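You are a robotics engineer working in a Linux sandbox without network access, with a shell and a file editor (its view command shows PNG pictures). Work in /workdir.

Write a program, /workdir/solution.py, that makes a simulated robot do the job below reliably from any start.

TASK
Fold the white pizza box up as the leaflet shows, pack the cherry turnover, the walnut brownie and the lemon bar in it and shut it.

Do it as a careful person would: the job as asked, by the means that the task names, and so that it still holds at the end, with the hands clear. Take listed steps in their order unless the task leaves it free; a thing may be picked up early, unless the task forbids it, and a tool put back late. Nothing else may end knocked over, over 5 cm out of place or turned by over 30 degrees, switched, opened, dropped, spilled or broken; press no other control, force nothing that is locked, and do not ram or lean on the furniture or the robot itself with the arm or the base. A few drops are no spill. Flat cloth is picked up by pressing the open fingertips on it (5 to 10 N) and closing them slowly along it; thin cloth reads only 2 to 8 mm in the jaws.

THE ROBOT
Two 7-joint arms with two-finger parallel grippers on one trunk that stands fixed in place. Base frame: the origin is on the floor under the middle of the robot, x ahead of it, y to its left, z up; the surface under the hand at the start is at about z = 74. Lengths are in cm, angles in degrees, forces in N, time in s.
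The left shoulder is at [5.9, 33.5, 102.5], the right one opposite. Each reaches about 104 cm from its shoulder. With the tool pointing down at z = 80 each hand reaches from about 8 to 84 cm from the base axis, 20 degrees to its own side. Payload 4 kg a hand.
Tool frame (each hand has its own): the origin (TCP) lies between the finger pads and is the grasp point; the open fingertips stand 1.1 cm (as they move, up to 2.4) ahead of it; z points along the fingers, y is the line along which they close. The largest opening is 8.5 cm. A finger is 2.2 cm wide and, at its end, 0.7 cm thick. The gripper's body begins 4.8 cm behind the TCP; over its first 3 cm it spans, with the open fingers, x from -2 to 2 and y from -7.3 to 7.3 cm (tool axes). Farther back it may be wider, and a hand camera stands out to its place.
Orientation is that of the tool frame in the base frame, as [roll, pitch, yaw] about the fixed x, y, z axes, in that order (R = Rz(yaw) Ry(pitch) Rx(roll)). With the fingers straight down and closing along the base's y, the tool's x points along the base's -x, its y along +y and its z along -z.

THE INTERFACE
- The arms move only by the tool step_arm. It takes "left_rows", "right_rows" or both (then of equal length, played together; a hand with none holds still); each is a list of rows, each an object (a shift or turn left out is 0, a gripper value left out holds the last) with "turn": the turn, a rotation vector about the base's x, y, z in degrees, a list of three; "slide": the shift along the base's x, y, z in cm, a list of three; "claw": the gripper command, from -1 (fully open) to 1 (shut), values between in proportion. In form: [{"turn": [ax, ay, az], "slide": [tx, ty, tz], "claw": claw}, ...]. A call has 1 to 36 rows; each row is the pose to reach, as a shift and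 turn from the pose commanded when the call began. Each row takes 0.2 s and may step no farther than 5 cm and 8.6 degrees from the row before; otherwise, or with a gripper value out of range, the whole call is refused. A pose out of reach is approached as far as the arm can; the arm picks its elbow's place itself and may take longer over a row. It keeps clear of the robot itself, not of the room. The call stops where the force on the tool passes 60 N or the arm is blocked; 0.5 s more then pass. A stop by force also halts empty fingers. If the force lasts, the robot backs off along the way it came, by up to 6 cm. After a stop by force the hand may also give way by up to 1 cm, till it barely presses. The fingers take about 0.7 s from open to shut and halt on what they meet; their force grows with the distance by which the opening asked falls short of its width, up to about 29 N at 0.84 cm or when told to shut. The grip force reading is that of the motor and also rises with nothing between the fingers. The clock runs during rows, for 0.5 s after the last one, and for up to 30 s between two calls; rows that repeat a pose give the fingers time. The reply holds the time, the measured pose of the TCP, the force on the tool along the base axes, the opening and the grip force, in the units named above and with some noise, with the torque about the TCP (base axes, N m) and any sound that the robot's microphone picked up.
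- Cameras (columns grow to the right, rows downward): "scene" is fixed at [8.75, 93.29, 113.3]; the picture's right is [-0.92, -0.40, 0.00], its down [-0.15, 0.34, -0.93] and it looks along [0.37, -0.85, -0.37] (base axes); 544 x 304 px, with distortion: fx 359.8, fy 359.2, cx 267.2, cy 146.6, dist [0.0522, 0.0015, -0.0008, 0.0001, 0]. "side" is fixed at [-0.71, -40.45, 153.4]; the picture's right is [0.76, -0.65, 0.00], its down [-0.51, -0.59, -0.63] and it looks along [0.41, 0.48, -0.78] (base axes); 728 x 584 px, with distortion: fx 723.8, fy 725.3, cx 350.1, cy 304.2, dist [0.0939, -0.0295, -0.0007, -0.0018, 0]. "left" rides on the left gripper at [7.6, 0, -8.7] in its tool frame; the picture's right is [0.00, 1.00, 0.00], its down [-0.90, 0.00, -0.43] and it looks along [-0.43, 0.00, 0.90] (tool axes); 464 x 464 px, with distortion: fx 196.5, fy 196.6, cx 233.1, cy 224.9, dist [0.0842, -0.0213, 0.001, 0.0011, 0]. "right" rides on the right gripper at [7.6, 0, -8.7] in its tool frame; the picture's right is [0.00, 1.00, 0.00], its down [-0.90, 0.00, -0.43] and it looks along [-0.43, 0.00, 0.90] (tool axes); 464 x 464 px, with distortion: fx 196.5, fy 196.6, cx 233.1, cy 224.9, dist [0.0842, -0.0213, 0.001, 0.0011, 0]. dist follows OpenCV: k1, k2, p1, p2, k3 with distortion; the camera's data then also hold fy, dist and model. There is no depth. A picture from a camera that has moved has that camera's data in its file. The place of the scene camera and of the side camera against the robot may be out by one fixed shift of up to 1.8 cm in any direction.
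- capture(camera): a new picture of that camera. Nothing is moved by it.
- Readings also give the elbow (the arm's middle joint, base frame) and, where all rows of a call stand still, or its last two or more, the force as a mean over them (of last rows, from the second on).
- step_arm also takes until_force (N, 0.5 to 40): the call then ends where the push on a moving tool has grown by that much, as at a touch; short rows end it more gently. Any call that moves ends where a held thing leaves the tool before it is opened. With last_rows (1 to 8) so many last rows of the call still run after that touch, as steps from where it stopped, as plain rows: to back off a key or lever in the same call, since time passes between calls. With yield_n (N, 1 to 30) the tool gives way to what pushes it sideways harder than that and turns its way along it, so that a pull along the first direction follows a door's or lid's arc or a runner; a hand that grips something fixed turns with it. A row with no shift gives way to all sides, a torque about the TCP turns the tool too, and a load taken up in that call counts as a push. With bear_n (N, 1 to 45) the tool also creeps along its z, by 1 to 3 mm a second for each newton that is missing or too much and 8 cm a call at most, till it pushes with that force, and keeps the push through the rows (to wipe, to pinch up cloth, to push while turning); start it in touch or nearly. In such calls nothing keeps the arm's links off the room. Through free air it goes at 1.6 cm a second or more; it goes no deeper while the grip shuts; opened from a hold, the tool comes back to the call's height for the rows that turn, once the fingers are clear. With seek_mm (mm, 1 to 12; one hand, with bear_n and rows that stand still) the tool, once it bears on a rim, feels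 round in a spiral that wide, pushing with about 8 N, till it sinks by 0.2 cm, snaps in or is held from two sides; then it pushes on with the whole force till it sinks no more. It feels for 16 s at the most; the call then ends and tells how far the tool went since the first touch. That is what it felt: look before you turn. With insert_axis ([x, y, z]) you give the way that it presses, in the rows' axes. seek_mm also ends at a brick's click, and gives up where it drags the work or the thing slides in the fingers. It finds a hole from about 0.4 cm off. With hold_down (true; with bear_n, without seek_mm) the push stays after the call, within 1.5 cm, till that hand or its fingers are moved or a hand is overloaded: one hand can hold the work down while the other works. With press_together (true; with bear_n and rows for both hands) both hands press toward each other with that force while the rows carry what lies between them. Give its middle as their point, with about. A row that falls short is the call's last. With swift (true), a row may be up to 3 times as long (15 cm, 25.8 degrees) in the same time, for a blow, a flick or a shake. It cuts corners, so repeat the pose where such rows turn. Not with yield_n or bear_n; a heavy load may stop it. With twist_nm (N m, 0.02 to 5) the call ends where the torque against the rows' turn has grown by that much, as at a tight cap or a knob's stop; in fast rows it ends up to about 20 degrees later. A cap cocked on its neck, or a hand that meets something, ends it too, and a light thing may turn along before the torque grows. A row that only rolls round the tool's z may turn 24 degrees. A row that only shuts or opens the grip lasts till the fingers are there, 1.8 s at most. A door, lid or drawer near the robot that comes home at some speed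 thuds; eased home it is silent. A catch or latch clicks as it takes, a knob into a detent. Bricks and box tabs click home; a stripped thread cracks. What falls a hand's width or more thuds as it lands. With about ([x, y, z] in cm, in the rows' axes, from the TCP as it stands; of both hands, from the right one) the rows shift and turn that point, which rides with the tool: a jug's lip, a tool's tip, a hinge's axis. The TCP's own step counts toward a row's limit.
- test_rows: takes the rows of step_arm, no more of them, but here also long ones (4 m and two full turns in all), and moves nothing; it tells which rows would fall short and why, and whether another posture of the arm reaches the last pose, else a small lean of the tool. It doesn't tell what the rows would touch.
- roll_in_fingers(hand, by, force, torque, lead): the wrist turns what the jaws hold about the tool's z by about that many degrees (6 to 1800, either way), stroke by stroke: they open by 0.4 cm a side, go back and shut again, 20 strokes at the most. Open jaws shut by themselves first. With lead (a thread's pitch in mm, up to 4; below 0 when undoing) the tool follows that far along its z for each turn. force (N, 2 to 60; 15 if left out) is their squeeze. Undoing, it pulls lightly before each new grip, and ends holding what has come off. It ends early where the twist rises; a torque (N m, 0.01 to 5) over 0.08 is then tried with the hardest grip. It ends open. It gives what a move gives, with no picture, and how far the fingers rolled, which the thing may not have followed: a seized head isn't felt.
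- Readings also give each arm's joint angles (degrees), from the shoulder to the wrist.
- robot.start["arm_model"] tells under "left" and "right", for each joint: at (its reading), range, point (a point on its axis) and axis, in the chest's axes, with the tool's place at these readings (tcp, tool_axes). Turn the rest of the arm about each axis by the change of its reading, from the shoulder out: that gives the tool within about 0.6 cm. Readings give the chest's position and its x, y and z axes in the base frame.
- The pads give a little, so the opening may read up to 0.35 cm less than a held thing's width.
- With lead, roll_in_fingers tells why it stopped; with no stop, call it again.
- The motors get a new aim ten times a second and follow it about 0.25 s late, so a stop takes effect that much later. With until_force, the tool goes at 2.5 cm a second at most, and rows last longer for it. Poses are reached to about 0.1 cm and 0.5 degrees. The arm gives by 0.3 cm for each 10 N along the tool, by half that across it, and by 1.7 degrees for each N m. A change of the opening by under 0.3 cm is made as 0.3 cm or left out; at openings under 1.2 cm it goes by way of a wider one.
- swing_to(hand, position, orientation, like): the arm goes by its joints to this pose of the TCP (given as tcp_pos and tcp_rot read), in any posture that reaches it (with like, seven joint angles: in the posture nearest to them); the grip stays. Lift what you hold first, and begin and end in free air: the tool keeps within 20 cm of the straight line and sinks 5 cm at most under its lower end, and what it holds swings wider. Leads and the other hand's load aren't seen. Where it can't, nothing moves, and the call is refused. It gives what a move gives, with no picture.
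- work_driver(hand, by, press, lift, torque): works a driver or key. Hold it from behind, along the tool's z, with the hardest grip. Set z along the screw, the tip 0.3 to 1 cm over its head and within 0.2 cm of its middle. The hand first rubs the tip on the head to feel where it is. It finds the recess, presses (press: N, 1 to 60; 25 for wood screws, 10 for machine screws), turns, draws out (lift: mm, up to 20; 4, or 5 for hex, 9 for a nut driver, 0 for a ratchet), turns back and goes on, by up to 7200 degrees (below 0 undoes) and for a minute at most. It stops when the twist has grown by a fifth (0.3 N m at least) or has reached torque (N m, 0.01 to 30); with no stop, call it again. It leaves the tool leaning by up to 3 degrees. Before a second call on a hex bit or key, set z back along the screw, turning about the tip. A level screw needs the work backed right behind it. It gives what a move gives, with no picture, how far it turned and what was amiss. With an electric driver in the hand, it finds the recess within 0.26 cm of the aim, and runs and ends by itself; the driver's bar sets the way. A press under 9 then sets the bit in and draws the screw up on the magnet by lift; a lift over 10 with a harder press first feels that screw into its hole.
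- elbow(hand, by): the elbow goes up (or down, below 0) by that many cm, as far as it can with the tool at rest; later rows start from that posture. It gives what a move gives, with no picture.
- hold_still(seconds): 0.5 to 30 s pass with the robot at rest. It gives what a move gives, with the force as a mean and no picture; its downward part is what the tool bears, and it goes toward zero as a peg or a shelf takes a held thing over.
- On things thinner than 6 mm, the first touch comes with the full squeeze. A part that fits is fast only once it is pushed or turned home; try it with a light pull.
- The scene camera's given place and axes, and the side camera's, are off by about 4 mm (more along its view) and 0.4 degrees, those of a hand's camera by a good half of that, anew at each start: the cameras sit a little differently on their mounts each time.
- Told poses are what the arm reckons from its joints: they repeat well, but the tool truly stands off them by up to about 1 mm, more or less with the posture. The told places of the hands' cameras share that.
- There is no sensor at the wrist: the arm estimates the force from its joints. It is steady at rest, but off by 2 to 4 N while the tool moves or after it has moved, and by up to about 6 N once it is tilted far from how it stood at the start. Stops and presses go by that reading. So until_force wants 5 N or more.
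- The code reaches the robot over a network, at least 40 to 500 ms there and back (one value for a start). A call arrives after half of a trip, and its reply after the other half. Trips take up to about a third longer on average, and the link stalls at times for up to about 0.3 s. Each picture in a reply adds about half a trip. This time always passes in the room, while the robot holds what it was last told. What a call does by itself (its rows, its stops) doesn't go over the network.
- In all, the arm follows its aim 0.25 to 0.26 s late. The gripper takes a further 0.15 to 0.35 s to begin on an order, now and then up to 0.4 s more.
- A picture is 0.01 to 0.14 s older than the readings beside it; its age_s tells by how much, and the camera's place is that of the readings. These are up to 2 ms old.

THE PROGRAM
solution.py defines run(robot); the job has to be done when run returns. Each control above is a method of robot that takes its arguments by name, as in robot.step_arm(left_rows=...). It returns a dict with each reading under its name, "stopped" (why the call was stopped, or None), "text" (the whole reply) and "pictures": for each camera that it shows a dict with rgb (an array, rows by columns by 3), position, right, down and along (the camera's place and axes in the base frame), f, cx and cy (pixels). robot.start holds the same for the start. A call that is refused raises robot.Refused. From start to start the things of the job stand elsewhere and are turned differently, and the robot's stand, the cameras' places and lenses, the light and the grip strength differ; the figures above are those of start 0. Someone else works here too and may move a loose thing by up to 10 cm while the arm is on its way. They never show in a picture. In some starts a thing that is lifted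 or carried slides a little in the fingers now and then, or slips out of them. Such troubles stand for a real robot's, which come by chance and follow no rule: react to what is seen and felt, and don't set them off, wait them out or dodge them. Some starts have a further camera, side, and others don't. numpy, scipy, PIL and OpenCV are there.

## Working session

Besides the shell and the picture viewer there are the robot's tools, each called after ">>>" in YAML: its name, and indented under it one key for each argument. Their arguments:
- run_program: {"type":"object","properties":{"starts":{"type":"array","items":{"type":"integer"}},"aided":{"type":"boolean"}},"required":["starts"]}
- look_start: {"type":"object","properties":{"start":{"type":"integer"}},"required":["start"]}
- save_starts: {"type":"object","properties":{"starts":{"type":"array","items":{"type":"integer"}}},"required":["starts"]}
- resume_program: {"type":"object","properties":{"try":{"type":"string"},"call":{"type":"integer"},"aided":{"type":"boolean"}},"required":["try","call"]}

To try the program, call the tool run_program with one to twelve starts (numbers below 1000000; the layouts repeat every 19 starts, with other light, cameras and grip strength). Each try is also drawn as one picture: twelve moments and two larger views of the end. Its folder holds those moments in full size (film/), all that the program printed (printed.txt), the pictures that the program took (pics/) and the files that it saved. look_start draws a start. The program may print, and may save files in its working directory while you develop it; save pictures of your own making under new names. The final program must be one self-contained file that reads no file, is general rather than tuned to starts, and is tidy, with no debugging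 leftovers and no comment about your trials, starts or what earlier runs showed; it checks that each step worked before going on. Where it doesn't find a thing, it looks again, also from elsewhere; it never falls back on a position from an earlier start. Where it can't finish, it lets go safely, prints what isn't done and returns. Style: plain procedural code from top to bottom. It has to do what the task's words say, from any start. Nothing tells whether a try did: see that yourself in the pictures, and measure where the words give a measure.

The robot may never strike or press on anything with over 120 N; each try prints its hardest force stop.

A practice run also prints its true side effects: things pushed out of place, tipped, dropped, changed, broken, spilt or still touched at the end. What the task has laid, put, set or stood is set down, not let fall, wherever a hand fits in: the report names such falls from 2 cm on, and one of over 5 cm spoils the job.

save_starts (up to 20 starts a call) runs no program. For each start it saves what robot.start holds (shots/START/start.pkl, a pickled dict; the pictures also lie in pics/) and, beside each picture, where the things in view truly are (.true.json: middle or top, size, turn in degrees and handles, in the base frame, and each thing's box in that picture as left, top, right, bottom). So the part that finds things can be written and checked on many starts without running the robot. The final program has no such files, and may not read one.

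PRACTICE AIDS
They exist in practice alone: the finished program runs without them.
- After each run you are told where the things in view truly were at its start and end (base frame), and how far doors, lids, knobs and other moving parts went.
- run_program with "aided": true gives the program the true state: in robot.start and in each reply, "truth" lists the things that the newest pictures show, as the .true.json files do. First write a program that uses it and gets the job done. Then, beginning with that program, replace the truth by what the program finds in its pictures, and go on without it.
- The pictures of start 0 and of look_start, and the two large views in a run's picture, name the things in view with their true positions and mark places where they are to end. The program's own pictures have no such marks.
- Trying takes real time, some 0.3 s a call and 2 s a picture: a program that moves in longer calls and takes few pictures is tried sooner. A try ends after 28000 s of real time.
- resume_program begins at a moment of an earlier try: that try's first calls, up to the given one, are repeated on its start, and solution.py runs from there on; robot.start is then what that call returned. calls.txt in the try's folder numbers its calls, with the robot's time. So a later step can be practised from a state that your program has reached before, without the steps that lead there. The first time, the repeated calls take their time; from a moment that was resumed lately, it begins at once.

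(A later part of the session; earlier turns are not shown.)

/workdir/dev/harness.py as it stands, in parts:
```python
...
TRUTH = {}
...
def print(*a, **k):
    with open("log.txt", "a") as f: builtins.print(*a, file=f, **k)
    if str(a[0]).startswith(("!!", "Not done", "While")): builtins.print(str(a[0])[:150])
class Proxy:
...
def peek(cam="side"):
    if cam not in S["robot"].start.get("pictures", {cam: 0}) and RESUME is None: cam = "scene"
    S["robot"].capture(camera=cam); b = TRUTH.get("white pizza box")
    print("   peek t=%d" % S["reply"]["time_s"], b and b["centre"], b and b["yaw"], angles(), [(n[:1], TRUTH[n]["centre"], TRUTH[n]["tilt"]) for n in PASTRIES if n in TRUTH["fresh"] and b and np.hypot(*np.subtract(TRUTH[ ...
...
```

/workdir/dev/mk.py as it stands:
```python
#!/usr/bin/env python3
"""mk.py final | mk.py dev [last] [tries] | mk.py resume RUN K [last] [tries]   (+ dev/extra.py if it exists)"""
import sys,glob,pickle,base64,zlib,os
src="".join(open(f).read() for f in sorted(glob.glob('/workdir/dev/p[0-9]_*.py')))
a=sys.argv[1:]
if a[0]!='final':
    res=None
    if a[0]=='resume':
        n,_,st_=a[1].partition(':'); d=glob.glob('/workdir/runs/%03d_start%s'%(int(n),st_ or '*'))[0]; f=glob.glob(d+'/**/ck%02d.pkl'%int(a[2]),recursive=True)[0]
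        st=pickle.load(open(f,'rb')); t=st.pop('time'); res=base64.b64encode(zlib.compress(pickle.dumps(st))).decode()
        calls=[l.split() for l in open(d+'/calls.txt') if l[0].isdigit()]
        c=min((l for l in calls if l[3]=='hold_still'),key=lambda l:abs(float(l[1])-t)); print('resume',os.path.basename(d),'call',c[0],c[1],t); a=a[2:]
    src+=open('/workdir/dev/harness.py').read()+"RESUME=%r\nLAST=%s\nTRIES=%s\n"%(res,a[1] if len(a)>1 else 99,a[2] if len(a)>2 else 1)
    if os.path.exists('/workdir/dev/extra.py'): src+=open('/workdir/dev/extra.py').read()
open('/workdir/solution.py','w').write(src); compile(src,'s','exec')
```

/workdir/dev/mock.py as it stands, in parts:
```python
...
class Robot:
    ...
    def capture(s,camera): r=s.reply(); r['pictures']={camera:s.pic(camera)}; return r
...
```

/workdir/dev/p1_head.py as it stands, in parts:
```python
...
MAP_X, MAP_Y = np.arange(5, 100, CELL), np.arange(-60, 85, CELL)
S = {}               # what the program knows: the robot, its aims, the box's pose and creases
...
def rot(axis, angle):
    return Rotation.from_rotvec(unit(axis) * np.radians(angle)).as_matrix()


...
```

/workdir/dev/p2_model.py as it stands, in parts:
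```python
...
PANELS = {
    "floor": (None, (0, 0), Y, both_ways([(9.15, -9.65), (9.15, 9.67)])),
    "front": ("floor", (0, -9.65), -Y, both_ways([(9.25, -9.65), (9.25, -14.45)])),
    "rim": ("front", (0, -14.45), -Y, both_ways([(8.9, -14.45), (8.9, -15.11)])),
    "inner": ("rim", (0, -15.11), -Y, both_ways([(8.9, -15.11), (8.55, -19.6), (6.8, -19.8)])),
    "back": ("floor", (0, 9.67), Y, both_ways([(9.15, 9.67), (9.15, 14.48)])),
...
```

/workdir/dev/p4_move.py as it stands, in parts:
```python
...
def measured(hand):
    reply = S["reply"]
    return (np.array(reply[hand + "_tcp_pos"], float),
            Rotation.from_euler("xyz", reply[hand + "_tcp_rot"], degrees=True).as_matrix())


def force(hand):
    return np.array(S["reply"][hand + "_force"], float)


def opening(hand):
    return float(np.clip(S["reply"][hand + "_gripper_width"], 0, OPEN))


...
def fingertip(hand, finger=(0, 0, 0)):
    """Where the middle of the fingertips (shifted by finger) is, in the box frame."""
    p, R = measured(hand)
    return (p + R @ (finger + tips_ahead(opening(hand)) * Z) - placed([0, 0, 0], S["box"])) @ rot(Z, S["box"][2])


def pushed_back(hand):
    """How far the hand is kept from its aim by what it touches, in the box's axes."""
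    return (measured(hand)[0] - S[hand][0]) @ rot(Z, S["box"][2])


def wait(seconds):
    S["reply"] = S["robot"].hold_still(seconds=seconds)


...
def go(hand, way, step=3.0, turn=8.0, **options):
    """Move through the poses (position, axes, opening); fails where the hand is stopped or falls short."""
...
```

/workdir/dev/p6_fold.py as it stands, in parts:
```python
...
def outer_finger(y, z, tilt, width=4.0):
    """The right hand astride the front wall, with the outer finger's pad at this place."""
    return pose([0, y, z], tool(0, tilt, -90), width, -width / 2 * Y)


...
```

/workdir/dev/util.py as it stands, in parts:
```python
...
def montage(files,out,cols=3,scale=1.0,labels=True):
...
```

```bash
cd /workdir; for s in 233 208 211 215; do echo "#### $s"; f=$(find runs/054_start$s -name log.txt); sed -n '/^== 6/,$p' $f | sed -e 's/peek t=[0-9]* //' -e 's/LBE=[0-9-]* //; s/RBE=[0-9-]* //' | cut -c1-230; done
```

```text
#### 233
== 6 locking the front wall t=545.2
   . travel r tip [ -3.81 -38.    21.67] open 4.01 F [0.5 0.3 1.3]    [44.9, 20.2, 74.1] 0.0 FW=50 IW=10 LFE=82 LS=84 RFE=83 RS=85 WT=29 []
   . travel r tip [ -0.08 -16.63   4.85] open 4.01 F [-0.3 -1.   1.9]    [44.9, 20.2, 74.1] 0.0 FW=50 IW=9 LFE=82 LS=84 RFE=83 RS=85 WT=29 []
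   . roll_inner_wall r tip [ 0.03 -8.3   5.37] open 4.01 F [ 0.1 -3.2  1.6]    [44.9, 20.2, 74.1] 0.0 FW=91 IW=13 LFE=94 LS=83 RFE=93 RS=84 WT=42 []
   . roll_inner_wall r tip [ 0.03 -7.82  1.67] open 4.56 F [-2.19 -9.9  16.7 ]    [44.9, 20.2, 74.1] 0.0 FW=91 IW=98 LFE=92 LS=86 RFE=92 RS=86 WT=52 []
   . roll_inner_wall r tip [-0.03 -8.81  0.74] open 1.77 F [ 2.9 -3.9  1.5]    [44.9, 20.2, 74.1] 0.0 FW=90 IW=118 LFE=90 LS=88 RFE=90 RS=88 WT=50 []
   . pinch_wall r tip [-0.1  -9.25  0.91] open 0.91 F [-1.  -0.8  0. ]    [44.9, 20.2, 74.1] 0.0 FW=90 IW=120 LFE=90 LS=88 RFE=90 RS=88 WT=59 []
   . press_tabs_home l tip [ 7.06 -9.32  8.03] open 0.91 F [-0.6 -0.1  0.4]    [45.0, 20.3, 74.2] 0.0 FW=90 IW=120 LFE=90 LS=88 RFE=90 RS=88 WT=60 []
   . lower l tip [ 6.98 -9.24  6.26] open 0.91 F [-0.6  1.3 -0.7]    [45.0, 20.3, 74.2] 0.0 FW=90 IW=120 LFE=90 LS=88 RFE=90 RS=88 WT=60 []
   . press l tip [ 7.01 -9.29  5.75] open 0.91 F [ 0.3  0.7 -0.9]    [45.0, 20.3, 74.2] 0.0 FW=90 IW=120 LFE=90 LS=88 RFE=90 RS=88 WT=60 []
   . press l tip [ 7.   -9.31  5.6 ] open 0.91 F [ 1.1  0.1 17.1]    [45.0, 20.3, 74.2] 0.0 FW=90 IW=119 LFE=90 LS=88 RFE=90 RS=88 WT=60 []
   . press l tip [ 7.01 -9.29  5.44] open 0.91 F [ 1.7  1.9 40.5]    [45.0, 20.3, 74.2] 0.0 FW=90 IW=108 LFE=90 LS=88 RFE=90 RS=88 WT=72 []
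   >> t=594 heard: click, click
   . press l tip [ 6.97 -9.24  5.36] open 0.91 F [ 2.   1.5 45.2]    [45.0, 20.2, 74.2] 0.0 FW=90 IW=100 LFE=90 LS=89 RFE=90 RS=89 WT=80 []
   . press l tip [ 6.96 -9.24  5.36] open 0.91 F [ 0.6  0.9 46.2]    [45.0, 20.2, 74.2] 0.0 FW=90 IW=100 LFE=90 LS=89 RFE=90 RS=89 WT=80 []
   press l [ 0.6  0.9 46.2] [ 0.8  -0.46  2.83] [ 6.96 -9.24  5.36]
   . set_opening r tip [-0.05 -9.19  0.93] open 1.56 F [ 0.1  0.1 -0.5]    [45.0, 20.2, 74.2] 0.0 FW=90 IW=91 LFE=90 LS=89 RFE=90 RS=89 WT=90 []
   . release l tip [ 6.9  -9.15  6.28] open 1.56 F [-1.2  0.6 -0.5]    [45.0, 20.3, 74.2] 0.0 FW=89 IW=91 LFE=90 LS=89 RFE=90 RS=89 WT=88 []
   . press_tabs_home l tip [ 6.97  4.03 12.08] open 1.56 F [-1.5  0.4  0.9]    [45.0, 20.3, 74.2] 0.0 FW=89 IW=91 LFE=90 LS=89 RFE=90 RS=89 WT=88 []
   . set_opening r tip [-0.   -9.16  1.24] open 4.45 F [ 0.7  0.2 -0.6]    [45.0, 20.3, 74.2] 0.0 FW=89 IW=91 LFE=90 LS=89 RFE=90 RS=89 WT=88 []
   . travel r tip [-0.04 -9.25 11.98] open 4.45 F [-0.3 -0.   0.2]    [45.0, 20.3, 74.2] 0.0 FW=89 IW=91 LFE=90 LS=89 RFE=90 RS=89 WT=88 []
   look r t=618 [44.98 20.24  0.19] err [-0.02 -0.06  0.19] moved 0.2 137/0.99 FW=89 IW=91 LFE=90 LS=89 RFE=90 RS=89 WT=88
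   look l t=630 [44.91 20.26  0.15] err [-0.09 -0.04  0.4 ] moved 0.1 87/0.99 FW=89 IW=91 LFE=90 LS=89 RFE=90 RS=89 WT=88
   press l [ 0.5  1.  50.9] [ 0.84 -0.66  2.57] [-4.15 -9.16  4.97]
   [44.9, 20.3, 74.2] 0.0 FW=89 IW=87 LFE=90 LS=90 RFE=90 RS=90 WT=92 []
#### 208
== 6 locking the front wall t=516.6
   . travel r tip [ -4.91 -34.06  21.7 ] open 3.99 F [-1.89 -0.91 -1.  ]    [46.0, 16.1, 74.1] 0.0 FW=49 IW=3 LFE=83 LS=85 RFE=83 RS=85 WT=32 []
   . travel r tip [ -0.12 -16.67   4.91] open 3.99 F [-0.3 -0.5 -2.4]    [46.0, 16.1, 74.1] 0.0 FW=49 IW=3 LFE=83 LS=85 RFE=83 RS=85 WT=32 []
   . roll_inner_wall r tip [-0.05 -8.36  5.43] open 3.99 F [-0.68 -3.2  -0.3 ]    [46.0, 16.1, 74.1] 0.0 FW=91 IW=6 LFE=94 LS=84 RFE=95 RS=84 WT=47 []
   . roll_inner_wall r tip [-0.04 -7.85  1.82] open 4.52 F [ -4.32 -13.03  16.5 ]    [46.0, 16.1, 74.1] 0.0 FW=91 IW=92 LFE=92 LS=86 RFE=92 RS=86 WT=56 []
   . roll_inner_wall r tip [ 0.06 -8.89  1.1 ] open 1.68 F [ 0.05 -7.1   5.4 ]    [46.0, 16.1, 74.1] 0.0 FW=90 IW=110 LFE=90 LS=88 RFE=90 RS=88 WT=58 []
   . pinch_wall r tip [-0.01 -9.28  1.05] open 0.92 F [1.8  0.41 0.7 ]    [46.0, 16.1, 74.1] 0.0 FW=90 IW=120 LFE=90 LS=88 RFE=90 RS=88 WT=60 []
   . press_tabs_home l tip [ 7.02 -9.19  8.01] open 0.92 F [-0.01  1.    0.5 ]    [45.9, 16.1, 74.1] 0.0 FW=90 IW=119 LFE=90 LS=88 RFE=90 RS=88 WT=60 []
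   . lower l tip [ 7.02 -9.23  6.35] open 0.92 F [-0.   0.1 -0.5]    [45.9, 16.1, 74.1] 0.0 FW=90 IW=119 LFE=90 LS=88 RFE=90 RS=88 WT=61 []
   . press l tip [ 6.96 -9.25  5.85] open 0.92 F [-0.8  -0.01 -0.4 ]    [45.9, 16.1, 74.1] 0.0 FW=90 IW=119 LFE=90 LS=88 RFE=90 RS=88 WT=61 []
   . press l tip [ 6.91 -9.22  5.62] open 0.92 F [ 2.2   0.71 16.6 ]    [45.9, 16.1, 74.2] 0.0 FW=90 IW=118 LFE=90 LS=88 RFE=90 RS=88 WT=61 []
   >> t=555 heard: click, click
   . press l tip [ 6.9  -8.97  5.29] open 1.85 F [ 1.59  1.01 37.5 ]    [45.9, 16.1, 74.2] 0.0 FW=90 IW=93 LFE=90 LS=89 RFE=90 RS=89 WT=86 []
   >> t=557 STOP stopped in row 1 (right hand): the held thing left the tool; the commanded pose is now the measured one L [0.5, -0.7, 2.3] R [-0.6, -0.9, -1.2]
   . press l tip [ 6.91 -8.86  5.32] open 0.99 F [ 0.5 -0.7  2.3]    [45.9, 16.1, 74.2] 0.0 FW=90 IW=91 LFE=90 LS=89 RFE=90 RS=89 WT=89 []
   . press l tip [ 6.94 -8.72  5.05] open 0.92 F [-0.73  5.1  43.3 ]    [46.0, 16.1, 74.2] -1.0 FW=90 IW=91 LFE=90 LS=89 RFE=90 RS=89 WT=90 []
   . press l tip [ 6.93 -8.72  5.02] open 0.92 F [ 0.48  3.4  45.5 ]    [46.0, 16.1, 74.2] -1.0 FW=90 IW=90 LFE=90 LS=89 RFE=90 RS=89 WT=91 []
   press l [ 0.5  3.4 45.5] [ 0.98 -0.28  2.74] [ 6.93 -8.72  5.02]
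   . set_opening r tip [-0.08 -9.26  1.  ] open 1.55 F [-0.3 -0.2 -1.4]    [46.0, 16.1, 74.2] -1.0 FW=90 IW=86 LFE=90 LS=90 RFE=90 RS=90 WT=95 []
   . release l tip [ 6.87 -8.79  5.87] open 1.55 F [-1.1   0.29 -1.1 ]    [46.0, 16.1, 74.2] -1.0 FW=89 IW=86 LFE=90 LS=90 RFE=90 RS=90 WT=93 []
   . press_tabs_home l tip [ 7.06  3.93 11.94] open 1.55 F [-0.61  1.3  -0.5 ]    [46.0, 16.1, 74.2] -1.0 FW=89 IW=86 LFE=90 LS=90 RFE=90 RS=90 WT=93 []
   . set_opening r tip [-0.02 -9.26  1.24] open 4.55 F [-0.5 -0.  -1.4]    [46.0, 16.1, 74.2] -1.0 FW=89 IW=86 LFE=90 LS=90 RFE=90 RS=90 WT=93 []
   . travel r tip [ 0.04 -9.31 12.04] open 4.55 F [-1.3  -0.31 -1.3 ]    [46.0, 16.1, 74.2] -1.0 FW=89 IW=86 LFE=90 LS=90 RFE=90 RS=90 WT=93 []
   look r t=576 [46.06 16.14 -0.5 ] err [0.06 0.04 0.5 ] moved 0.1 136/0.99 FW=89 IW=86 LFE=90 LS=90 RFE=90 RS=90 WT=93
   look l t=586 [46.05 16.05 -0.8 ] err [ 0.05 -0.05 -0.07] moved 0.2 113/1.00 FW=89 IW=86 LFE=90 LS=90 RFE=90 RS=90 WT=93
   press l [ 0.1 -0.2 51.2] [ 0.86 -0.8   2.64] [-4.08 -9.18  4.99]
   [46.0, 16.1, 74.2] -1.0 FW=89 IW=86 LFE=90 LS=90 RFE=90 RS=90 WT=93 []
#### 211
== 6 locking the front wall t=499.4
   . travel r tip [ -5.16 -44.04  21.75] open 3.96 F [ 0.9  -0.01  0.4 ]    [46.0, 26.1, 74.1] 0.0 FW=50 IW=9 LFE=82 LS=83 RFE=82 RS=83 WT=29 []
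   . travel r tip [  0.07 -16.69   4.91] open 3.96 F [1.3  0.29 0.5 ]    [46.0, 26.1, 74.1] 0.0 FW=50 IW=9 LFE=82 LS=83 RFE=82 RS=83 WT=29 []
   . roll_inner_wall r tip [ 0.11 -8.44  5.36] open 3.96 F [ 2.25 -4.82  1.3 ]    [46.0, 26.1, 74.1] 0.0 FW=91 IW=12 LFE=95 LS=83 RFE=95 RS=83 WT=42 []
   . roll_inner_wall r tip [ 0.14 -7.52  1.76] open 5.32 F [-1.74 -4.58 12.7 ]    [46.0, 26.1, 74.1] 0.0 FW=90 IW=90 LFE=92 LS=85 RFE=92 RS=85 WT=47 []
   . roll_inner_wall r tip [ 0.12 -8.31  1.49] open 3.60 F [1.93 3.58 5.3 ]    [46.0, 26.1, 74.1] 0.0 FW=90 IW=111 LFE=90 LS=88 RFE=90 RS=88 WT=61 []
   . pinch_wall r tip [ 0.15 -9.24  1.05] open 0.92 F [2.72 1.77 2.2 ]    [46.0, 26.1, 74.1] 0.0 FW=90 IW=120 LFE=90 LS=88 RFE=90 RS=88 WT=59 []
   . press_tabs_home l tip [ 7.1  -9.3   8.01] open 0.92 F [-0.11 -1.5   0.1 ]    [46.0, 26.1, 74.1] 1.0 FW=90 IW=119 LFE=90 LS=88 RFE=90 RS=88 WT=60 []
   . lower l tip [ 7.01 -9.26  6.25] open 0.92 F [ 0.09 -1.2   0.7 ]    [46.0, 26.1, 74.1] 1.0 FW=90 IW=119 LFE=90 LS=88 RFE=90 RS=88 WT=60 []
   . press l tip [ 6.99 -9.3   5.78] open 0.92 F [ 0.18 -2.3   0.8 ]    [46.0, 26.1, 74.1] 1.0 FW=90 IW=119 LFE=90 LS=88 RFE=90 RS=88 WT=60 []
   . press l tip [ 6.94 -9.26  5.63] open 0.92 F [-0.61 -1.49 18.8 ]    [46.0, 26.1, 74.2] 1.0 FW=90 IW=119 LFE=90 LS=88 RFE=90 RS=88 WT=61 []
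   >> t=541 heard: click, click
   . press l tip [ 6.96 -9.2   5.36] open 0.92 F [ 1.7  -0.22 41.6 ]    [45.9, 26.1, 74.2] 1.0 FW=90 IW=100 LFE=90 LS=89 RFE=90 RS=89 WT=81 []
   . press l tip [ 6.96 -9.18  5.32] open 0.92 F [ 1.49 -0.61 47.2 ]    [45.9, 26.1, 74.2] 1.0 FW=90 IW=98 LFE=90 LS=89 RFE=90 RS=89 WT=83 []
   . press l tip [ 6.91 -9.18  5.31] open 0.92 F [ 1.49 -0.61 47.3 ]    [45.9, 26.1, 74.2] 1.0 FW=90 IW=95 LFE=90 LS=89 RFE=90 RS=89 WT=85 []
   press l [ 1.5 -0.6 47.3] [ 1.   -0.3   2.78] [ 6.91 -9.18  5.31]
   . set_opening r tip [ 0.1  -9.26  0.97] open 1.56 F [ 1.19 -0.71  0.2 ]    [45.9, 26.1, 74.2] 1.0 FW=90 IW=86 LFE=90 LS=90 RFE=90 RS=90 WT=94 []
   . release l tip [ 6.8  -9.14  6.18] open 1.56 F [-0.02 -2.3  -0.3 ]    [45.9, 26.1, 74.2] 0.0 FW=89 IW=86 LFE=90 LS=90 RFE=90 RS=90 WT=93 []
   . press_tabs_home l tip [ 7.06  3.96 11.98] open 1.56 F [ 0.37 -3.3   0.1 ]    [45.9, 26.1, 74.2] 0.0 FW=89 IW=86 LFE=90 LS=90 RFE=90 RS=90 WT=93 []
   . set_opening r tip [ 0.15 -9.23  1.18] open 4.49 F [ 1.59 -0.71  0.  ]    [45.9, 26.1, 74.2] 0.0 FW=89 IW=86 LFE=90 LS=90 RFE=90 RS=90 WT=93 []
   . travel r tip [ 0.1  -9.25 11.98] open 4.49 F [ 1.29 -0.71 -1.  ]    [45.9, 26.1, 74.2] 0.0 FW=89 IW=86 LFE=90 LS=90 RFE=90 RS=90 WT=93 []
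   look r t=561 [45.79 26.13  0.57] err [-0.11  0.03  0.57] moved 0.1 142/0.97 FW=89 IW=86 LFE=90 LS=90 RFE=90 RS=90 WT=93
   look l t=572 [45.79 26.09  0.6 ] err [-0.11 -0.01  0.11] moved 0.0 91/1.00 FW=89 IW=86 LFE=90 LS=90 RFE=90 RS=90 WT=93
   press l [-0.2  0.8 53.4] [ 0.86 -0.42  2.44] [-4.21 -9.35  4.94]
   [45.8, 26.1, 74.2] 0.0 FW=89 IW=86 LFE=90 LS=90 RFE=90 RS=90 WT=93 []
#### 215
== 6 locking the front wall t=527.1
   . travel r tip [ -7.07 -33.9   21.7 ] open 3.96 F [0.5 0.2 0.3]    [47.9, 11.1, 74.1] 0.0 FW=50 LFE=84 LS=86 RFE=84 RS=86 WT=34 []
   . travel r tip [ -0.08 -16.66   4.9 ] open 3.96 F [-1.2 -0.6  2. ]    [47.9, 11.1, 74.1] 0.0 FW=50 LFE=84 LS=86 RFE=84 RS=86 WT=34 []
   . roll_inner_wall r tip [-0.02 -8.37  5.39] open 3.96 F [-1.72 -6.2   5.  ]    [47.9, 11.1, 74.1] 0.0 FW=91 IW=4 LFE=94 LS=85 RFE=94 RS=85 WT=49 []
   . roll_inner_wall r tip [ 0.15 -7.8   1.45] open 4.44 F [-1.13 -9.7  12.7 ]    [47.9, 11.1, 74.1] 0.0 FW=91 IW=48 LFE=92 LS=90 RFE=92 RS=90 WT=98 []
   . roll_inner_wall r tip [ 0.15 -8.62  1.09] open 2.35 F [ 1.59 -1.9   3.9 ]    [47.9, 11.1, 74.1] 0.0 FW=89 IW=64 LFE=90 LS=90 RFE=90 RS=90 WT=96 []
   . pinch_wall r tip [ 0.11 -8.86  1.12] open 1.87 F [ 1.81  4.29 -2.9 ]    [47.9, 11.1, 74.1] 0.0 FW=89 IW=86 LFE=90 LS=90 RFE=90 RS=90 WT=81 []
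   . pinch_wall r tip [ 0.09 -8.97  1.14] open 1.72 F [ 1.61  2.8  -1.9 ]    [47.9, 11.1, 74.1] 0.0 FW=89 IW=92 LFE=90 LS=90 RFE=90 RS=90 WT=77 []
   . pinch_wall r tip [ 0.07 -9.14  1.15] open 1.32 F [1.1 0.6 2.3]    [47.9, 11.1, 74.1] 0.0 FW=90 IW=106 LFE=90 LS=90 RFE=90 RS=90 WT=70 []
   . press_tabs_home l tip [ 7.11 -9.21  8.02] open 0.92 F [-2.   -0.69 -0.1 ]    [47.6, 11.2, 74.2] 1.0 FW=90 IW=108 LFE=90 LS=90 RFE=90 RS=90 WT=72 []
   . lower l tip [ 7.   -9.24  6.31] open 0.92 F [-1.  -1.7  0.5]    [47.6, 11.3, 74.2] 1.0 FW=90 IW=107 LFE=90 LS=90 RFE=90 RS=90 WT=73 []
   . press l tip [ 7.01 -9.27  5.81] open 0.92 F [-4.   -0.99 -0.2 ]    [47.6, 11.3, 74.2] 1.0 FW=90 IW=107 LFE=90 LS=90 RFE=90 RS=90 WT=74 []
   . press l tip [ 6.89 -9.2   5.46] open 0.92 F [ 0.29 -2.4  12.7 ]    [47.6, 11.3, 74.2] 1.0 FW=90 IW=106 LFE=90 LS=90 RFE=90 RS=90 WT=75 []
   >> t=577 heard: click, click
   . press l tip [ 6.86 -9.18  5.37] open 0.92 F [ 0.19 -2.7  36.5 ]    [47.6, 11.3, 74.2] 1.0 FW=90 IW=100 LFE=90 LS=90 RFE=90 RS=90 WT=80 []
   . press l tip [ 6.86 -9.17  5.36] open 0.97 F [-0.21 -2.1  37.8 ]    [47.6, 11.3, 74.2] 1.0 FW=90 IW=99 LFE=90 LS=90 RFE=90 RS=90 WT=82 []
   . press l tip [ 6.85 -9.16  5.35] open 0.97 F [-0.21 -2.3  37.8 ]    [47.6, 11.2, 74.2] 1.0 FW=90 IW=98 LFE=90 LS=90 RFE=90 RS=90 WT=83 []
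   press l [-0.2 -2.3 37.8] [ 0.95 -0.53  2.78] [ 6.85 -9.16  5.35]
   . set_opening r tip [-0.03 -9.2   1.05] open 1.65 F [-0.1  0.4  0.8]    [47.5, 11.2, 74.2] 1.0 FW=90 IW=86 LFE=90 LS=90 RFE=90 RS=90 WT=94 []
   . release l tip [ 6.9  -8.97  6.34] open 1.65 F [-2.4  -0.29  0.2 ]    [47.5, 11.2, 74.2] 1.0 FW=89 IW=86 LFE=90 LS=90 RFE=90 RS=90 WT=93 []
   . press_tabs_home l tip [ 7.02  3.97 12.07] open 1.65 F [-2.21 -1.99 -0.9 ]    [47.5, 11.2, 74.2] 1.0 FW=89 IW=86 LFE=90 LS=90 RFE=90 RS=90 WT=93 []
   . set_opening r tip [ 0.   -9.19  1.27] open 4.55 F [-0.3  0.   0.3]    [47.5, 11.2, 74.2] 1.0 FW=89 IW=86 LFE=90 LS=90 RFE=90 RS=90 WT=93 []
   . travel r tip [-0.08 -9.26 12.01] open 4.55 F [-1.1  0.6  0.7]    [47.5, 11.2, 74.2] 1.0 FW=89 IW=86 LFE=90 LS=90 RFE=90 RS=90 WT=93 []
   look r t=601 [47.52 11.29  1.1 ] err [0.02 0.09 0.1 ] moved 0.9 138/0.99 FW=89 IW=86 LFE=90 LS=90 RFE=90 RS=90 WT=93
   look l t=614 [47.54 11.23  0.98] err [0.04 0.03 0.01] moved 0.1 86/1.00 FW=89 IW=86 LFE=90 LS=90 RFE=90 RS=90 WT=93
   press l [-2.1 -0.8 45.6] [ 0.83 -0.71  2.79] [-4.09 -9.09  4.97]
   [47.5, 11.2, 74.2] 1.0 FW=89 IW=85 LFE=90 LS=90 RFE=90 RS=90 WT=94 []
```

```bash
cd /workdir; sed -n '179,300p' runs/053_start233/calls.txt | awk '{printf "%s:%s:%s ", $1,$2,substr($4,1,1)}'; echo; for s in 047_start208 048_start211 048_start215; do echo $s; ls runs/$s/pics | grep png | tr '\n' ' ' | cut -c1-700; echo; done; ls runs | tail -32 | tr '\n' ' '
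```

```text
179:533.5:c 180:541.9:s 181:545.8:s 182:549.7:s 183:555.8:s 184:559.9:s 185:562.2:s 186:564.5:s 187:566.8:s 188:568.9:s 189:572.8:s 190:574.5:s 191:575.6:s 192:577.3:s 193:579.2:s 194:580.6:s 195:581.6:s 196:584.2:s 197:586.9:s 198:589.9:s 199:592.2:s 200:594.5:s 201:595.6:s 202:596.8:s 203:598.5:s 204:600.5:s 205:601.5:s 206:602.7:s 207:605.5:s 208:608.0:s 209:611.0:s 210:613.3:s 211:615.6:s 212:616.8:s 213:617.9:s 214:619.5:s 215:621.7:s 216:622.7:s 217:623.9:s 218:625.5:s 219:628.2:s 220:630.3:s 221:632.0:s 222:633.6:s 223:637.1:s 224:639.1:s 225:640.5:h 226:640.9:c 227:643.7:s 228:645.6:s 229:647.2:s 230:649.3:s 231:650.8:s 232:653.9:s 233:655.5:s 234:661.4:s 235:662.8:h 236:663.2:c 237:665.3:s 238:666.7:h 239:667.1:c 240:675.8:s 241:676.8:s 242:678.3:s 243:679.7:s 244:680.8:s 245:681.9:s 246:684.9:s 247:689.0:s 248:694.3:s 249:698.5:s 250:700.0:s 251:701.1:s 252:703.4:s 253:710.5:s 254:717.6:s 255:719.7:s 256:723.6:s 257:725.4:s 258:726.5:s 259:728.2:s 260:730.3:s 261:731.6:s 262:732.7:s 263:740.0:s 264:742.5:s 265:749.6:s 266:756.7:s 267:763.7:s 268:765.2:s 269:766.3:s 270:768.0:s 271:770.2:s 272:771.5:s 273:772.7:s 274:778.5:s 275:780.4:s 276:781.9:s 277:783.8:s 278:786.5:s 279:788.5:s 280:789.6:s 281:791.4:s 282:793.6:s 283:795.5:s 284:796.8:s 285:798.9:s 286:801.4:s 287:803.8:s 288:806.1:s 289:807.8:s 290:811.2:s 291:813.2:s 292:814.6:h 293:815.0:c 294:817.9:s 295:819.9:s 296:821.5:s 297:823.6:s 298:825.1:s 299:828.2:s 300:829.8:s 
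047_start208
000_left.png 000_right.png 000_scene.png 000_side.png 009_left.png 013_left.png 016_left.png 022_right.png 026_right.png 029_right.png 036_right.png 048_left.png 052_left.png 069_left.png 076_right.png 084_right.png 089_right.png 100_left.png 103_left.png 120_left.png 127_right.png 137_left.png 153_left.png 158_left.png 168_right.png 183_right.png 186_right.png 189_right.png 201_right.png 209_right.png 213_left.png 223_right.png 226_right.png 239_right.png 289_right.png 300_left.png 333_right.png 337_left.png 349_right.png 356_right.png 361_right.png 371_left.png 374_left.png 387_left.png 393_right.png 400_right.png 406_right.png 415_left.png 418_left.png 431_left.png 437_right.png 446_left.

048_start211
000_left.png 000_right.png 000_scene.png 000_side.png 009_left.png 013_left.png 017_left.png 022_right.png 026_right.png 030_right.png 036_right.png 048_left.png 052_left.png 070_left.png 078_right.png 087_right.png 092_right.png 103_left.png 106_left.png 123_left.png 130_right.png 138_right.png 143_right.png 153_left.png 169_left.png 174_left.png 184_right.png 199_right.png 202_right.png 205_right.png 218_right.png 268_right.png 279_left.png 310_right.png 314_left.png 326_right.png 333_right.png 339_right.png 348_left.png 351_left.png 364_left.png 371_right.png 380_left.png 383_left.png 397_left.png 403_right.png 412_left.png 416_left.png 429_left.png 434_right.png 438_right.png 445_right.p

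048_start215
000_left.png 000_right.png 000_scene.png 000_side.png 009_left.png 014_left.png 018_left.png 023_right.png 027_right.png 031_right.png 037_right.png 049_left.png 053_left.png 070_left.png 077_right.png 085_right.png 090_right.png 101_left.png 104_left.png 121_left.png 128_right.png 138_left.png 154_left.png 159_left.png 169_right.png 184_right.png 187_right.png 190_right.png 203_right.png 254_right.png 264_left.png 295_right.png 300_left.png 311_right.png 321_left.png 324_left.png 334_left.png 337_left.png 351_left.png 357_right.png 364_right.png 370_right.png 379_left.png 382_left.png 395_left.png 402_right.png 411_left.png 414_left.png 427_left.png 432_right.png 435_right.png 438_right.png

048_start216 048_start217 048_start218 049_start208 049_start210 049_start211 049_start215 050_start210 051_start210 052_start219 052_start220 052_start221 052_start222 052_start223 052_start224 052_start225 052_start226 052_start227 053_start228 053_start229 053_start230 053_start231 053_start232 053_start233 053_start234 053_start235 053_start236 053_start237 054_start208 054_start211 054_start215 054_start233 
```

```bash
cd /workdir; cat > dev/extra.py <<'EOF'

def show(tag):
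    print("   .", tag, "tip", fingertip("right"), "open %.2f" % opening("right"), "grip %.0f" % S["reply"]["right_finger_force"], "F", force("right") @ rot(Z, S["box"][2]), end=" ")
    peek()
def run(robot):
    S.update(robot=Proxy(robot), reply=robot.start, mount={}, creases=dict.fromkeys(PANELS, 0), packed={}, holder=None, load=False, clicks=0, edge=0, clear=np.zeros((len(MAP_X), len(MAP_Y)), bool))
    wait(0.5); peek(); b = TRUTH["white pizza box"]; d = np.subtract(TRUTH["lid"]["centre"], b["centre"])
    S["box"] = np.r_[b["centre"][:2], np.degrees(np.arctan2(-d[0], d[1]))]
    S["left"] = measured("left"); S["right"] = outer_finger(-9.6, 3.8, 50)[:2]
    print(S["box"], pushed_back("right"))
    show("start"); S["robot"].capture(camera="right")
    go("right", [outer_finger(-9.5, z, tilt) for z, tilt in ((3.0, 30), (2.5, 15), (2.3, 0), (0.75, 0))], step=0.4, turn=3)
    show("rolled"); S["robot"].capture(camera="right")
    go("right", [outer_finger(-9.5, 0.75, 0, width) for width in (3.4, 2.8, 2.2, 1.6) for _ in range(4)])
    show("closed"); S["robot"].capture(camera="right")
    for width in (0.85, 0.5, 0.15):
        go("right", [outer_finger(-9.7, 1.0, 0, 0.85)[:2] + (width,)] * 7)
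        show("pinch"); S["robot"].capture(camera="right")
EOF
python3 dev/mk.py dev
```

```text
(no output)
```

>>> resume_program:
  try: "053_start233"
  call: 182
  aided: true

```text
start 233: the program ran to its end; ended at 579 s after 21 calls; force stops 0; side effects: pie box is still touched; pie box front is still touched; pie box inner is still touched; picture: runs/055_start233/film.png
truly, at the start (base frame, cm): white pizza box middle [49.3, 17.8, 74.1], turned -16.0 degrees; cherry turnover middle [60.3, -2.5, 75.0], turned -10.0 degrees; white pizza box inside top [49.4, 18.0, 74.3], turned -16.0 degrees; walnut brownie middle [69.4, -12.1, 74.9], turned 168.0 degrees; lemon bar middle [42.9, -8.3, 75.0], turned -20.0 degrees; white pizza box back wall middle [52.7, 29.4, 74.1], turned to -0.0 degrees (shut 90.0, open 0.0); white pizza box lid middle [55.9, 40.5, 74.1], turned to 0.0 degrees (shut 90.0, open 0.0); white pizza box left back ear middle [41.6, 32.6, 74.1], turned to 0.0 degrees (shut 90.0, open 0.0); white pizza box left lid wing middle [45.8, 43.8, 74.1], turned to 0.0 degrees (shut 90.0, open 0.0); white pizza box inner wall middle [44.5, 1.0, 74.1], turned to 0.0 degrees (shut 90.0, open 0.0); white pizza box right back ear middle [63.8, 26.2, 74.1], turned to 0.0 degrees (shut 90.0, open 0.0); white pizza box right front ear middle [57.1, 2.9, 74.1], turned to -0.0 degrees (shut 90.0, open 0.0); white pizza box right lid wing middle [66.1, 37.9, 74.1], turned to 0.0 degrees (shut 90.0, open 0.0); white pizza box wall top middle [45.2, 3.6, 74.1], turned to -0.0 degrees (shut 90.0, open 0.0); white pizza box left side middle [38.2, 21.0, 74.1], turned to 0.0 degrees (shut 90.0, open 0.0); white pizza box lid flap middle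 [59.0, 51.2, 74.1], turned to 0.0 degrees (shut 90.0, open 0.0)
truly, at the end (base frame, cm): white pizza box middle [44.8, 20.2, 74.2], turned 0.0 degrees; cherry turnover middle [60.3, -2.5, 75.0], turned -10.0 degrees; white pizza box inside top [44.8, 20.4, 74.3], turned 0.0 degrees; walnut brownie middle [69.4, -12.1, 74.9], turned 168.0 degrees; lemon bar middle [42.9, -8.3, 75.0], turned -20.0 degrees; white pizza box inner wall middle [44.8, 11.2, 76.9], turned to 118.8 degrees (shut 90.0, open 0.0); white pizza box front wall middle [44.8, 10.6, 76.6], turned to 90.5 degrees (shut 90.0, open 0.0); white pizza box wall top middle [44.8, 10.9, 79.1], turned to 60.7 degrees (shut 90.0, open 0.0); white pizza box left front ear middle [38.5, 10.9, 76.7], turned to 90.0 degrees (shut 90.0, open 0.0); white pizza box right front ear middle [51.2, 10.9, 76.7], turned to 90.0 degrees (shut 90.0, open 0.0); white pizza box back wall middle [44.8, 32.3, 74.2], turned to -0.1 degrees (shut 90.0, open 0.0); white pizza box right back ear middle [51.3, 29.3, 76.6], turned to 95.2 degrees (shut 90.0, open 0.0); white pizza box left back ear middle [38.2, 29.4, 76.6], turned to 93.9 degrees (shut 90.0, open 0.0); white pizza box right side middle [54.1, 20.3, 76.6], turned to 88.0 degrees (shut 90.0, open 0.0); white pizza box left side middle [35.6, 20.2, 76.6], turned to 88.0 degrees (shut 90.0, open 0.0); white pizza box lid middle [44.7, 43.9, 74.1], turned to 0.0 degrees (shut 90.0, open 0.0)
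truly, parts that move: white pizza box back wall turns from 90 (shut) to 0 (open) degrees: -0 at the start, -0.1 to 0.5 on the way, -0.1 at the end; white pizza box lid turns from 90 (shut) to 0 (open) degrees: 0 at the start, -0.4 to 0 on the way, 0 at the end; white pizza box left back ear turns from 90 (shut) to 0 (open) degrees: 0 at the start, -27.9 to 157.8 on the way, 93.9 at the end; white pizza box left lid wing turns from 90 (shut) to 0 (open) degrees: 0 at the start, 0 to 0 on the way, 0 at the end; white pizza box inner wall turns from 90 (shut) to 0 (open) degrees: 0 at the start, 0 to 119.9 on the way, 118.8 at the end; white pizza box right back ear turns from 90 (shut) to 0 (open) degrees: 0 at the start, -48.8 to 161.4 on the way, 95.2 at the end; white pizza box right front ear turns from 90 (shut) to 0 (open) degrees: -0 at the start, -48.9 to 138 on the way, 90 at the end; white pizza box right lid wing turns from 90 (shut) to 0 (open) degrees: 0 at the start, 0 to 0.1 on the way, 0.1 at the end
```

```bash
cd /workdir; cat $(find runs/055_start233 -name log.txt) | sed -e 's/LBE=[0-9-]* //; s/RBE=[0-9-]* //'; ls runs/055_start233/pics | grep png; tail -25 runs/055_start233/calls.txt | awk '{printf "%s:%s:%s ", $1,$2,substr($4,1,1)}'
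```

```text
   peek t=551 [44.8, 20.1, 74.1] 0.0 FW=91 IW=11 LFE=94 LS=83 RFE=93 RS=84 WT=43 []
[44.8 20.1 -0. ] [-0.01 -0.13  0.02]
   . start tip [-0.01 -8.44  5.36] open 4.01 grip 1 F [ 0.5 -1.5  2.7]    peek t=551 [44.8, 20.1, 74.1] 0.0 FW=91 IW=11 LFE=94 LS=83 RFE=93 RS=84 WT=43 []
   . rolled tip [ 0.08 -7.83  1.16] open 4.16 grip 5 F [ 0.  -4.4  7.8]    peek t=557 [44.8, 20.1, 74.1] 0.0 FW=90 IW=73 LFE=90 LS=88 RFE=90 RS=88 WT=63 []
   >> t=561 STOP stopped in row 8 (right hand): the held thing left the tool; the commanded pose is now the measured one L [0.3, 3.7, 3.5] R [-0.9, 0.3, -0.5]
   . closed tip [ 0.07 -8.71  0.74] open 1.37 grip 3 F [ 1.   0.9 -0.8]    peek t=564 [44.9, 20.5, 74.2] 0.0 FW=90 IW=115 LFE=90 LS=88 RFE=90 RS=88 WT=59 []
   >> t=568 STOP stopped in row 7 (right hand): the held thing left the tool; the commanded pose is now the measured one L [1.6, 1.9, 1.7] R [0.1, 0.3, 0.0]
   . pinch tip [ 0.02 -9.19  1.02] open 0.91 grip 9 F [0.5 0.5 2.4]    peek t=569 [44.8, 20.2, 74.1] 0.0 FW=90 IW=120 LFE=90 LS=88 RFE=90 RS=88 WT=60 []
   . pinch tip [ 0.01 -9.19  1.02] open 0.91 grip 12 F [0.3 0.8 3.3]    peek t=573 [44.8, 20.2, 74.1] 0.0 FW=90 IW=119 LFE=90 LS=88 RFE=90 RS=88 WT=60 []
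   . pinch tip [-0.01 -9.19  1.01] open 0.91 grip 27 F [0.1 0.1 5. ]    peek t=577 [44.8, 20.2, 74.2] 0.0 FW=90 IW=119 LFE=90 LS=88 RFE=90 RS=88 WT=61 []
223_scene.png
224_scene.png
225_right.png
227_scene.png
228_right.png
231_scene.png
232_right.png
235_scene.png
236_right.png
238_scene.png
239_right.png
241_scene.png
242_right.png
179:533.5:c 180:541.9:s 181:545.8:s 182:549.7:s 183:551.0:h 184:551.4:c 185:552.0:c 186:552.5:c 187:557.8:s 188:558.2:c 189:558.7:c 190:561.6:s 191:564.9:s 192:565.2:c 193:565.8:c 194:568.6:s 195:569.7:s 196:570.1:c 197:570.7:c 198:573.2:s 199:573.8:c 200:574.4:c 201:577.3:s 202:577.6:c 203:578.2:c 
```

```bash
cd /workdir; cat > dev/extra.py <<'EOF'

def show(tag):
    print("   .", tag, "tip", fingertip("right"), "open %.2f" % opening("right"), "grip %.0f" % S["reply"]["right_finger_force"], "F", force("right") @ rot(Z, S["box"][2]), end=" ")
    peek()
def run(robot):
    S.update(robot=Proxy(robot), reply=robot.start, mount={}, creases=dict.fromkeys(PANELS, 0), packed={}, holder=None, load=False, clicks=0, edge=0, clear=np.zeros((len(MAP_X), len(MAP_Y)), bool))
    S["box"] = np.array([44.8, 20.1, 0])
    S["left"] = measured("left"); S["right"] = outer_finger(-9.5, 0.75, 0)[:2]
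    builtins.print("x"); print(robot.start["text"]); show("rolled"); S["robot"].capture(camera="right"); S["robot"].capture(camera="left")
    go("right", [outer_finger(-9.5, 0.75, 0, width) for width in (3.4, 2.8, 2.2, 1.6) for _ in range(4)])
    show("closed"); S["robot"].capture(camera="right")
    for width in (0.85, 0.5, 0.15):
        go("right", [outer_finger(-9.7, 1.0, 0, 0.85)[:2] + (width,)] * 7)
        show("pinch"); S["robot"].capture(camera="right")
EOF
python3 dev/mk.py dev
```

```text
(no output)
```

>>> resume_program:
  try: "053_start233"
  call: 183
  aided: true

```text
start 233: the program ran to its end; ended at 573 s after 15 calls; force stops 0; side effects: pie box is still touched; pie box front is still touched; pie box inner is still touched; pie box roll is still touched; picture: runs/056_start233/film.png
truly, at the start (base frame, cm): white pizza box middle [49.3, 17.8, 74.1], turned -16.0 degrees; cherry turnover middle [60.3, -2.5, 75.0], turned -10.0 degrees; white pizza box inside top [49.4, 18.0, 74.3], turned -16.0 degrees; walnut brownie middle [69.4, -12.1, 74.9], turned 168.0 degrees; lemon bar middle [42.9, -8.3, 75.0], turned -20.0 degrees; white pizza box back wall middle [52.7, 29.4, 74.1], turned to -0.0 degrees (shut 90.0, open 0.0); white pizza box lid middle [55.9, 40.5, 74.1], turned to 0.0 degrees (shut 90.0, open 0.0); white pizza box left back ear middle [41.6, 32.6, 74.1], turned to 0.0 degrees (shut 90.0, open 0.0); white pizza box left lid wing middle [45.8, 43.8, 74.1], turned to 0.0 degrees (shut 90.0, open 0.0); white pizza box inner wall middle [44.5, 1.0, 74.1], turned to 0.0 degrees (shut 90.0, open 0.0); white pizza box right back ear middle [63.8, 26.2, 74.1], turned to 0.0 degrees (shut 90.0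, open 0.0); white pizza box right front ear middle [57.1, 2.9, 74.1], turned to -0.0 degrees (shut 90.0, open 0.0); white pizza box right lid wing middle [66.1, 37.9, 74.1], turned to 0.0 degrees (shut 90.0, open 0.0); white pizza box wall top middle [45.2, 3.6, 74.1], turned to -0.0 degrees (shut 90.0, open 0.0); white pizza box left side middle [38.2, 21.0, 74.1], turned to 0.0 degrees (shut 90.0, open 0.0); white pizza box lid flap middle [59.0, 51.2, 74.1], turned to 0.0 degrees (shut 90.0, open 0.0)
truly, at the end (base frame, cm): white pizza box middle [44.9, 20.0, 74.3], turned 0.0 degrees; cherry turnover middle [60.3, -2.5, 75.0], turned -10.0 degrees; white pizza box inside top [44.9, 20.2, 74.5], turned 0.0 degrees; lemon bar middle [42.9, -8.3, 75.0], turned -20.0 degrees; white pizza box front wall middle [44.9, 9.6, 76.8], turned to 70.4 degrees (shut 90.0, open 0.0); white pizza box inner wall middle [44.9, 11.2, 79.3], turned to 97.6 degrees (shut 90.0, open 0.0); white pizza box wall top middle [44.9, 8.9, 79.4], turned to 21.8 degrees (shut 90.0, open 0.0); white pizza box left front ear middle [38.6, 10.6, 77.0], turned to 87.9 degrees (shut 90.0, open 0.0); white pizza box right front ear middle [51.2, 10.7, 77.0], turned to 87.9 degrees (shut 90.0, open 0.0); white pizza box back wall middle [44.8, 32.1, 74.2], turned to 1.4 degrees (shut 90.0, open 0.0); white pizza box right back ear middle [51.4, 29.2, 76.6], turned to 95.3 degrees (shut 90.0, open 0.0); white pizza box left back ear middle [38.3, 29.2, 76.6], turned to 94.0 degrees (shut 90.0, open 0.0); white pizza box left side middle [35.7, 20.1, 76.7], turned to 88.2 degrees (shut 90.0, open 0.0); white pizza box right side middle [54.1, 20.1, 76.7], turned to 88.2 degrees (shut 90.0, open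 0.0); white pizza box lid middle [44.8, 43.7, 74.2], turned to -0.4 degrees (shut 90.0, open 0.0); white pizza box left lid wing middle [34.2, 44.0, 74.2], turned to 0.0 degrees (shut 90.0, open 0.0)
truly, parts that move: white pizza box back wall turns from 90 (shut) to 0 (open) degrees: -0 at the start, -0 to 1.4 on the way, 1.4 at the end; white pizza box lid turns from 90 (shut) to 0 (open) degrees: 0 at the start, -0.4 to 0 on the way, -0.4 at the end; white pizza box left back ear turns from 90 (shut) to 0 (open) degrees: 0 at the start, 0 to 94 on the way, 94 at the end; white pizza box left lid wing turns from 90 (shut) to 0 (open) degrees: 0 at the start, 0 to 0 on the way, 0 at the end; white pizza box inner wall turns from 90 (shut) to 0 (open) degrees: 0 at the start, 0 to 97.6 on the way, 97.6 at the end; white pizza box right back ear turns from 90 (shut) to 0 (open) degrees: 0 at the start, 0 to 95.3 on the way, 95.3 at the end; white pizza box right front ear turns from 90 (shut) to 0 (open) degrees: -0 at the start, -0 to 93.6 on the way, 87.9 at the end; white pizza box right lid wing turns from 90 (shut) to 0 (open) degrees: 0 at the start, 0 to 0.1 on the way, 0.1 at the end
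x
```

```bash
cd /workdir; cat $(find runs/056_start233 -name log.txt) | sed -e 's/LBE=[0-9-]* //; s/RBE=[0-9-]* //' | cut -c1-250; ls runs/056_start233/pics | grep png | tr '\n' ' '
```

```text
time_s: 555.8
left_tcp_pos: [44.85, 26.02, 76.86]
left_tcp_rot: [179.0, 19.7, 90.1]
left_force: [0.9, 3.5, 36.0]
left_wrist_torque: [-0.13, 0.14, -0.04]
left_gripper_width: 0.0
left_finger_force: 16.8
left_joint angles: [-15.7, 40.6, -14.5, 118.2, -25.3, 24.9, -62.5]
left_elbow: [32.12, 40.89, 134.51]
right_tcp_pos: [44.9, 12.07, 77.06]
right_tcp_rot: [-179.2, 0.2, 180.0]
right_force: [0.7, -4.7, -0.1]
right_wrist_torque: [0.08, 0.09, 0.17]
right_gripper_width: 3.44
right_finger_force: 1.2
right_joint angles: [31.4, 61.8, -39.4, 70.2, 40.1, 62.0, 105.4]
right_elbow: [37.79, -14.29, 122.69]
right joints allow a turn about the tool's z of: [340.0, -80.0]
chest position: [-0.06, -0.04, 102.49]
chest axes: [[1.0, 0.0, 0.0005], [0.0, 1.0, 0.0004], [-0.0005, -0.0004, 1.0]]
   . rolled tip [ 0.11 -8.06  0.74] open 3.44 grip 1 F [ 0.7 -4.7 -0.1]    peek t=555 [44.8, 20.1, 74.1] 0.0 FW=85 IW=76 LFE=89 LS=88 RFE=89 RS=88 WT=34 []
   . closed tip [-0.06 -8.58  0.8 ] open 4.88 grip 20 F [-1.5  2.  -6.9]    peek t=561 [44.9, 20.1, 74.2] 0.0 FW=74 IW=96 LFE=88 LS=88 RFE=88 RS=88 WT=24 []
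   . pinch tip [-0.05 -8.92  1.12] open 4.85 grip 20 F [-0.6  6.8 -7.5]    peek t=565 [44.9, 20.1, 74.3] 0.0 FW=71 IW=97 LFE=88 LS=88 RFE=88 RS=88 WT=22 []
   . pinch tip [-0.03 -8.99  1.11] open 4.85 grip 20 F [-0.7  5.5 -6.7]    peek t=568 [44.9, 20.1, 74.3] 0.0 FW=70 IW=97 LFE=88 LS=88 RFE=88 RS=88 WT=22 []
   . pinch tip [-0.02 -8.99  1.12] open 4.85 grip 20 F [-0.8  5.3 -6.6]    peek t=571 [44.9, 20.0, 74.3] 0.0 FW=70 IW=97 LFE=88 LS=88 RFE=88 RS=88 WT=22 []
224_scene.png 225_right.png 226_left.png 228_scene.png 229_right.png 231_scene.png 232_right.png 234_scene.png 235_right.png 237_scene.png 238_right.png 
```

```bash
cd /workdir; python3 -c "
import sys; sys.path.insert(0,'dev')
from util import *
d='runs/056_start233/pics/'; e='runs/055_start233/pics/'
montage([e+'225_right.png',e+'228_right.png',e+'232_right.png',d+'225_right.png',d+'229_right.png',d+'226_left.png'],'/tmp/m.png',3,1.0)
"
```

```text
(no output)
```

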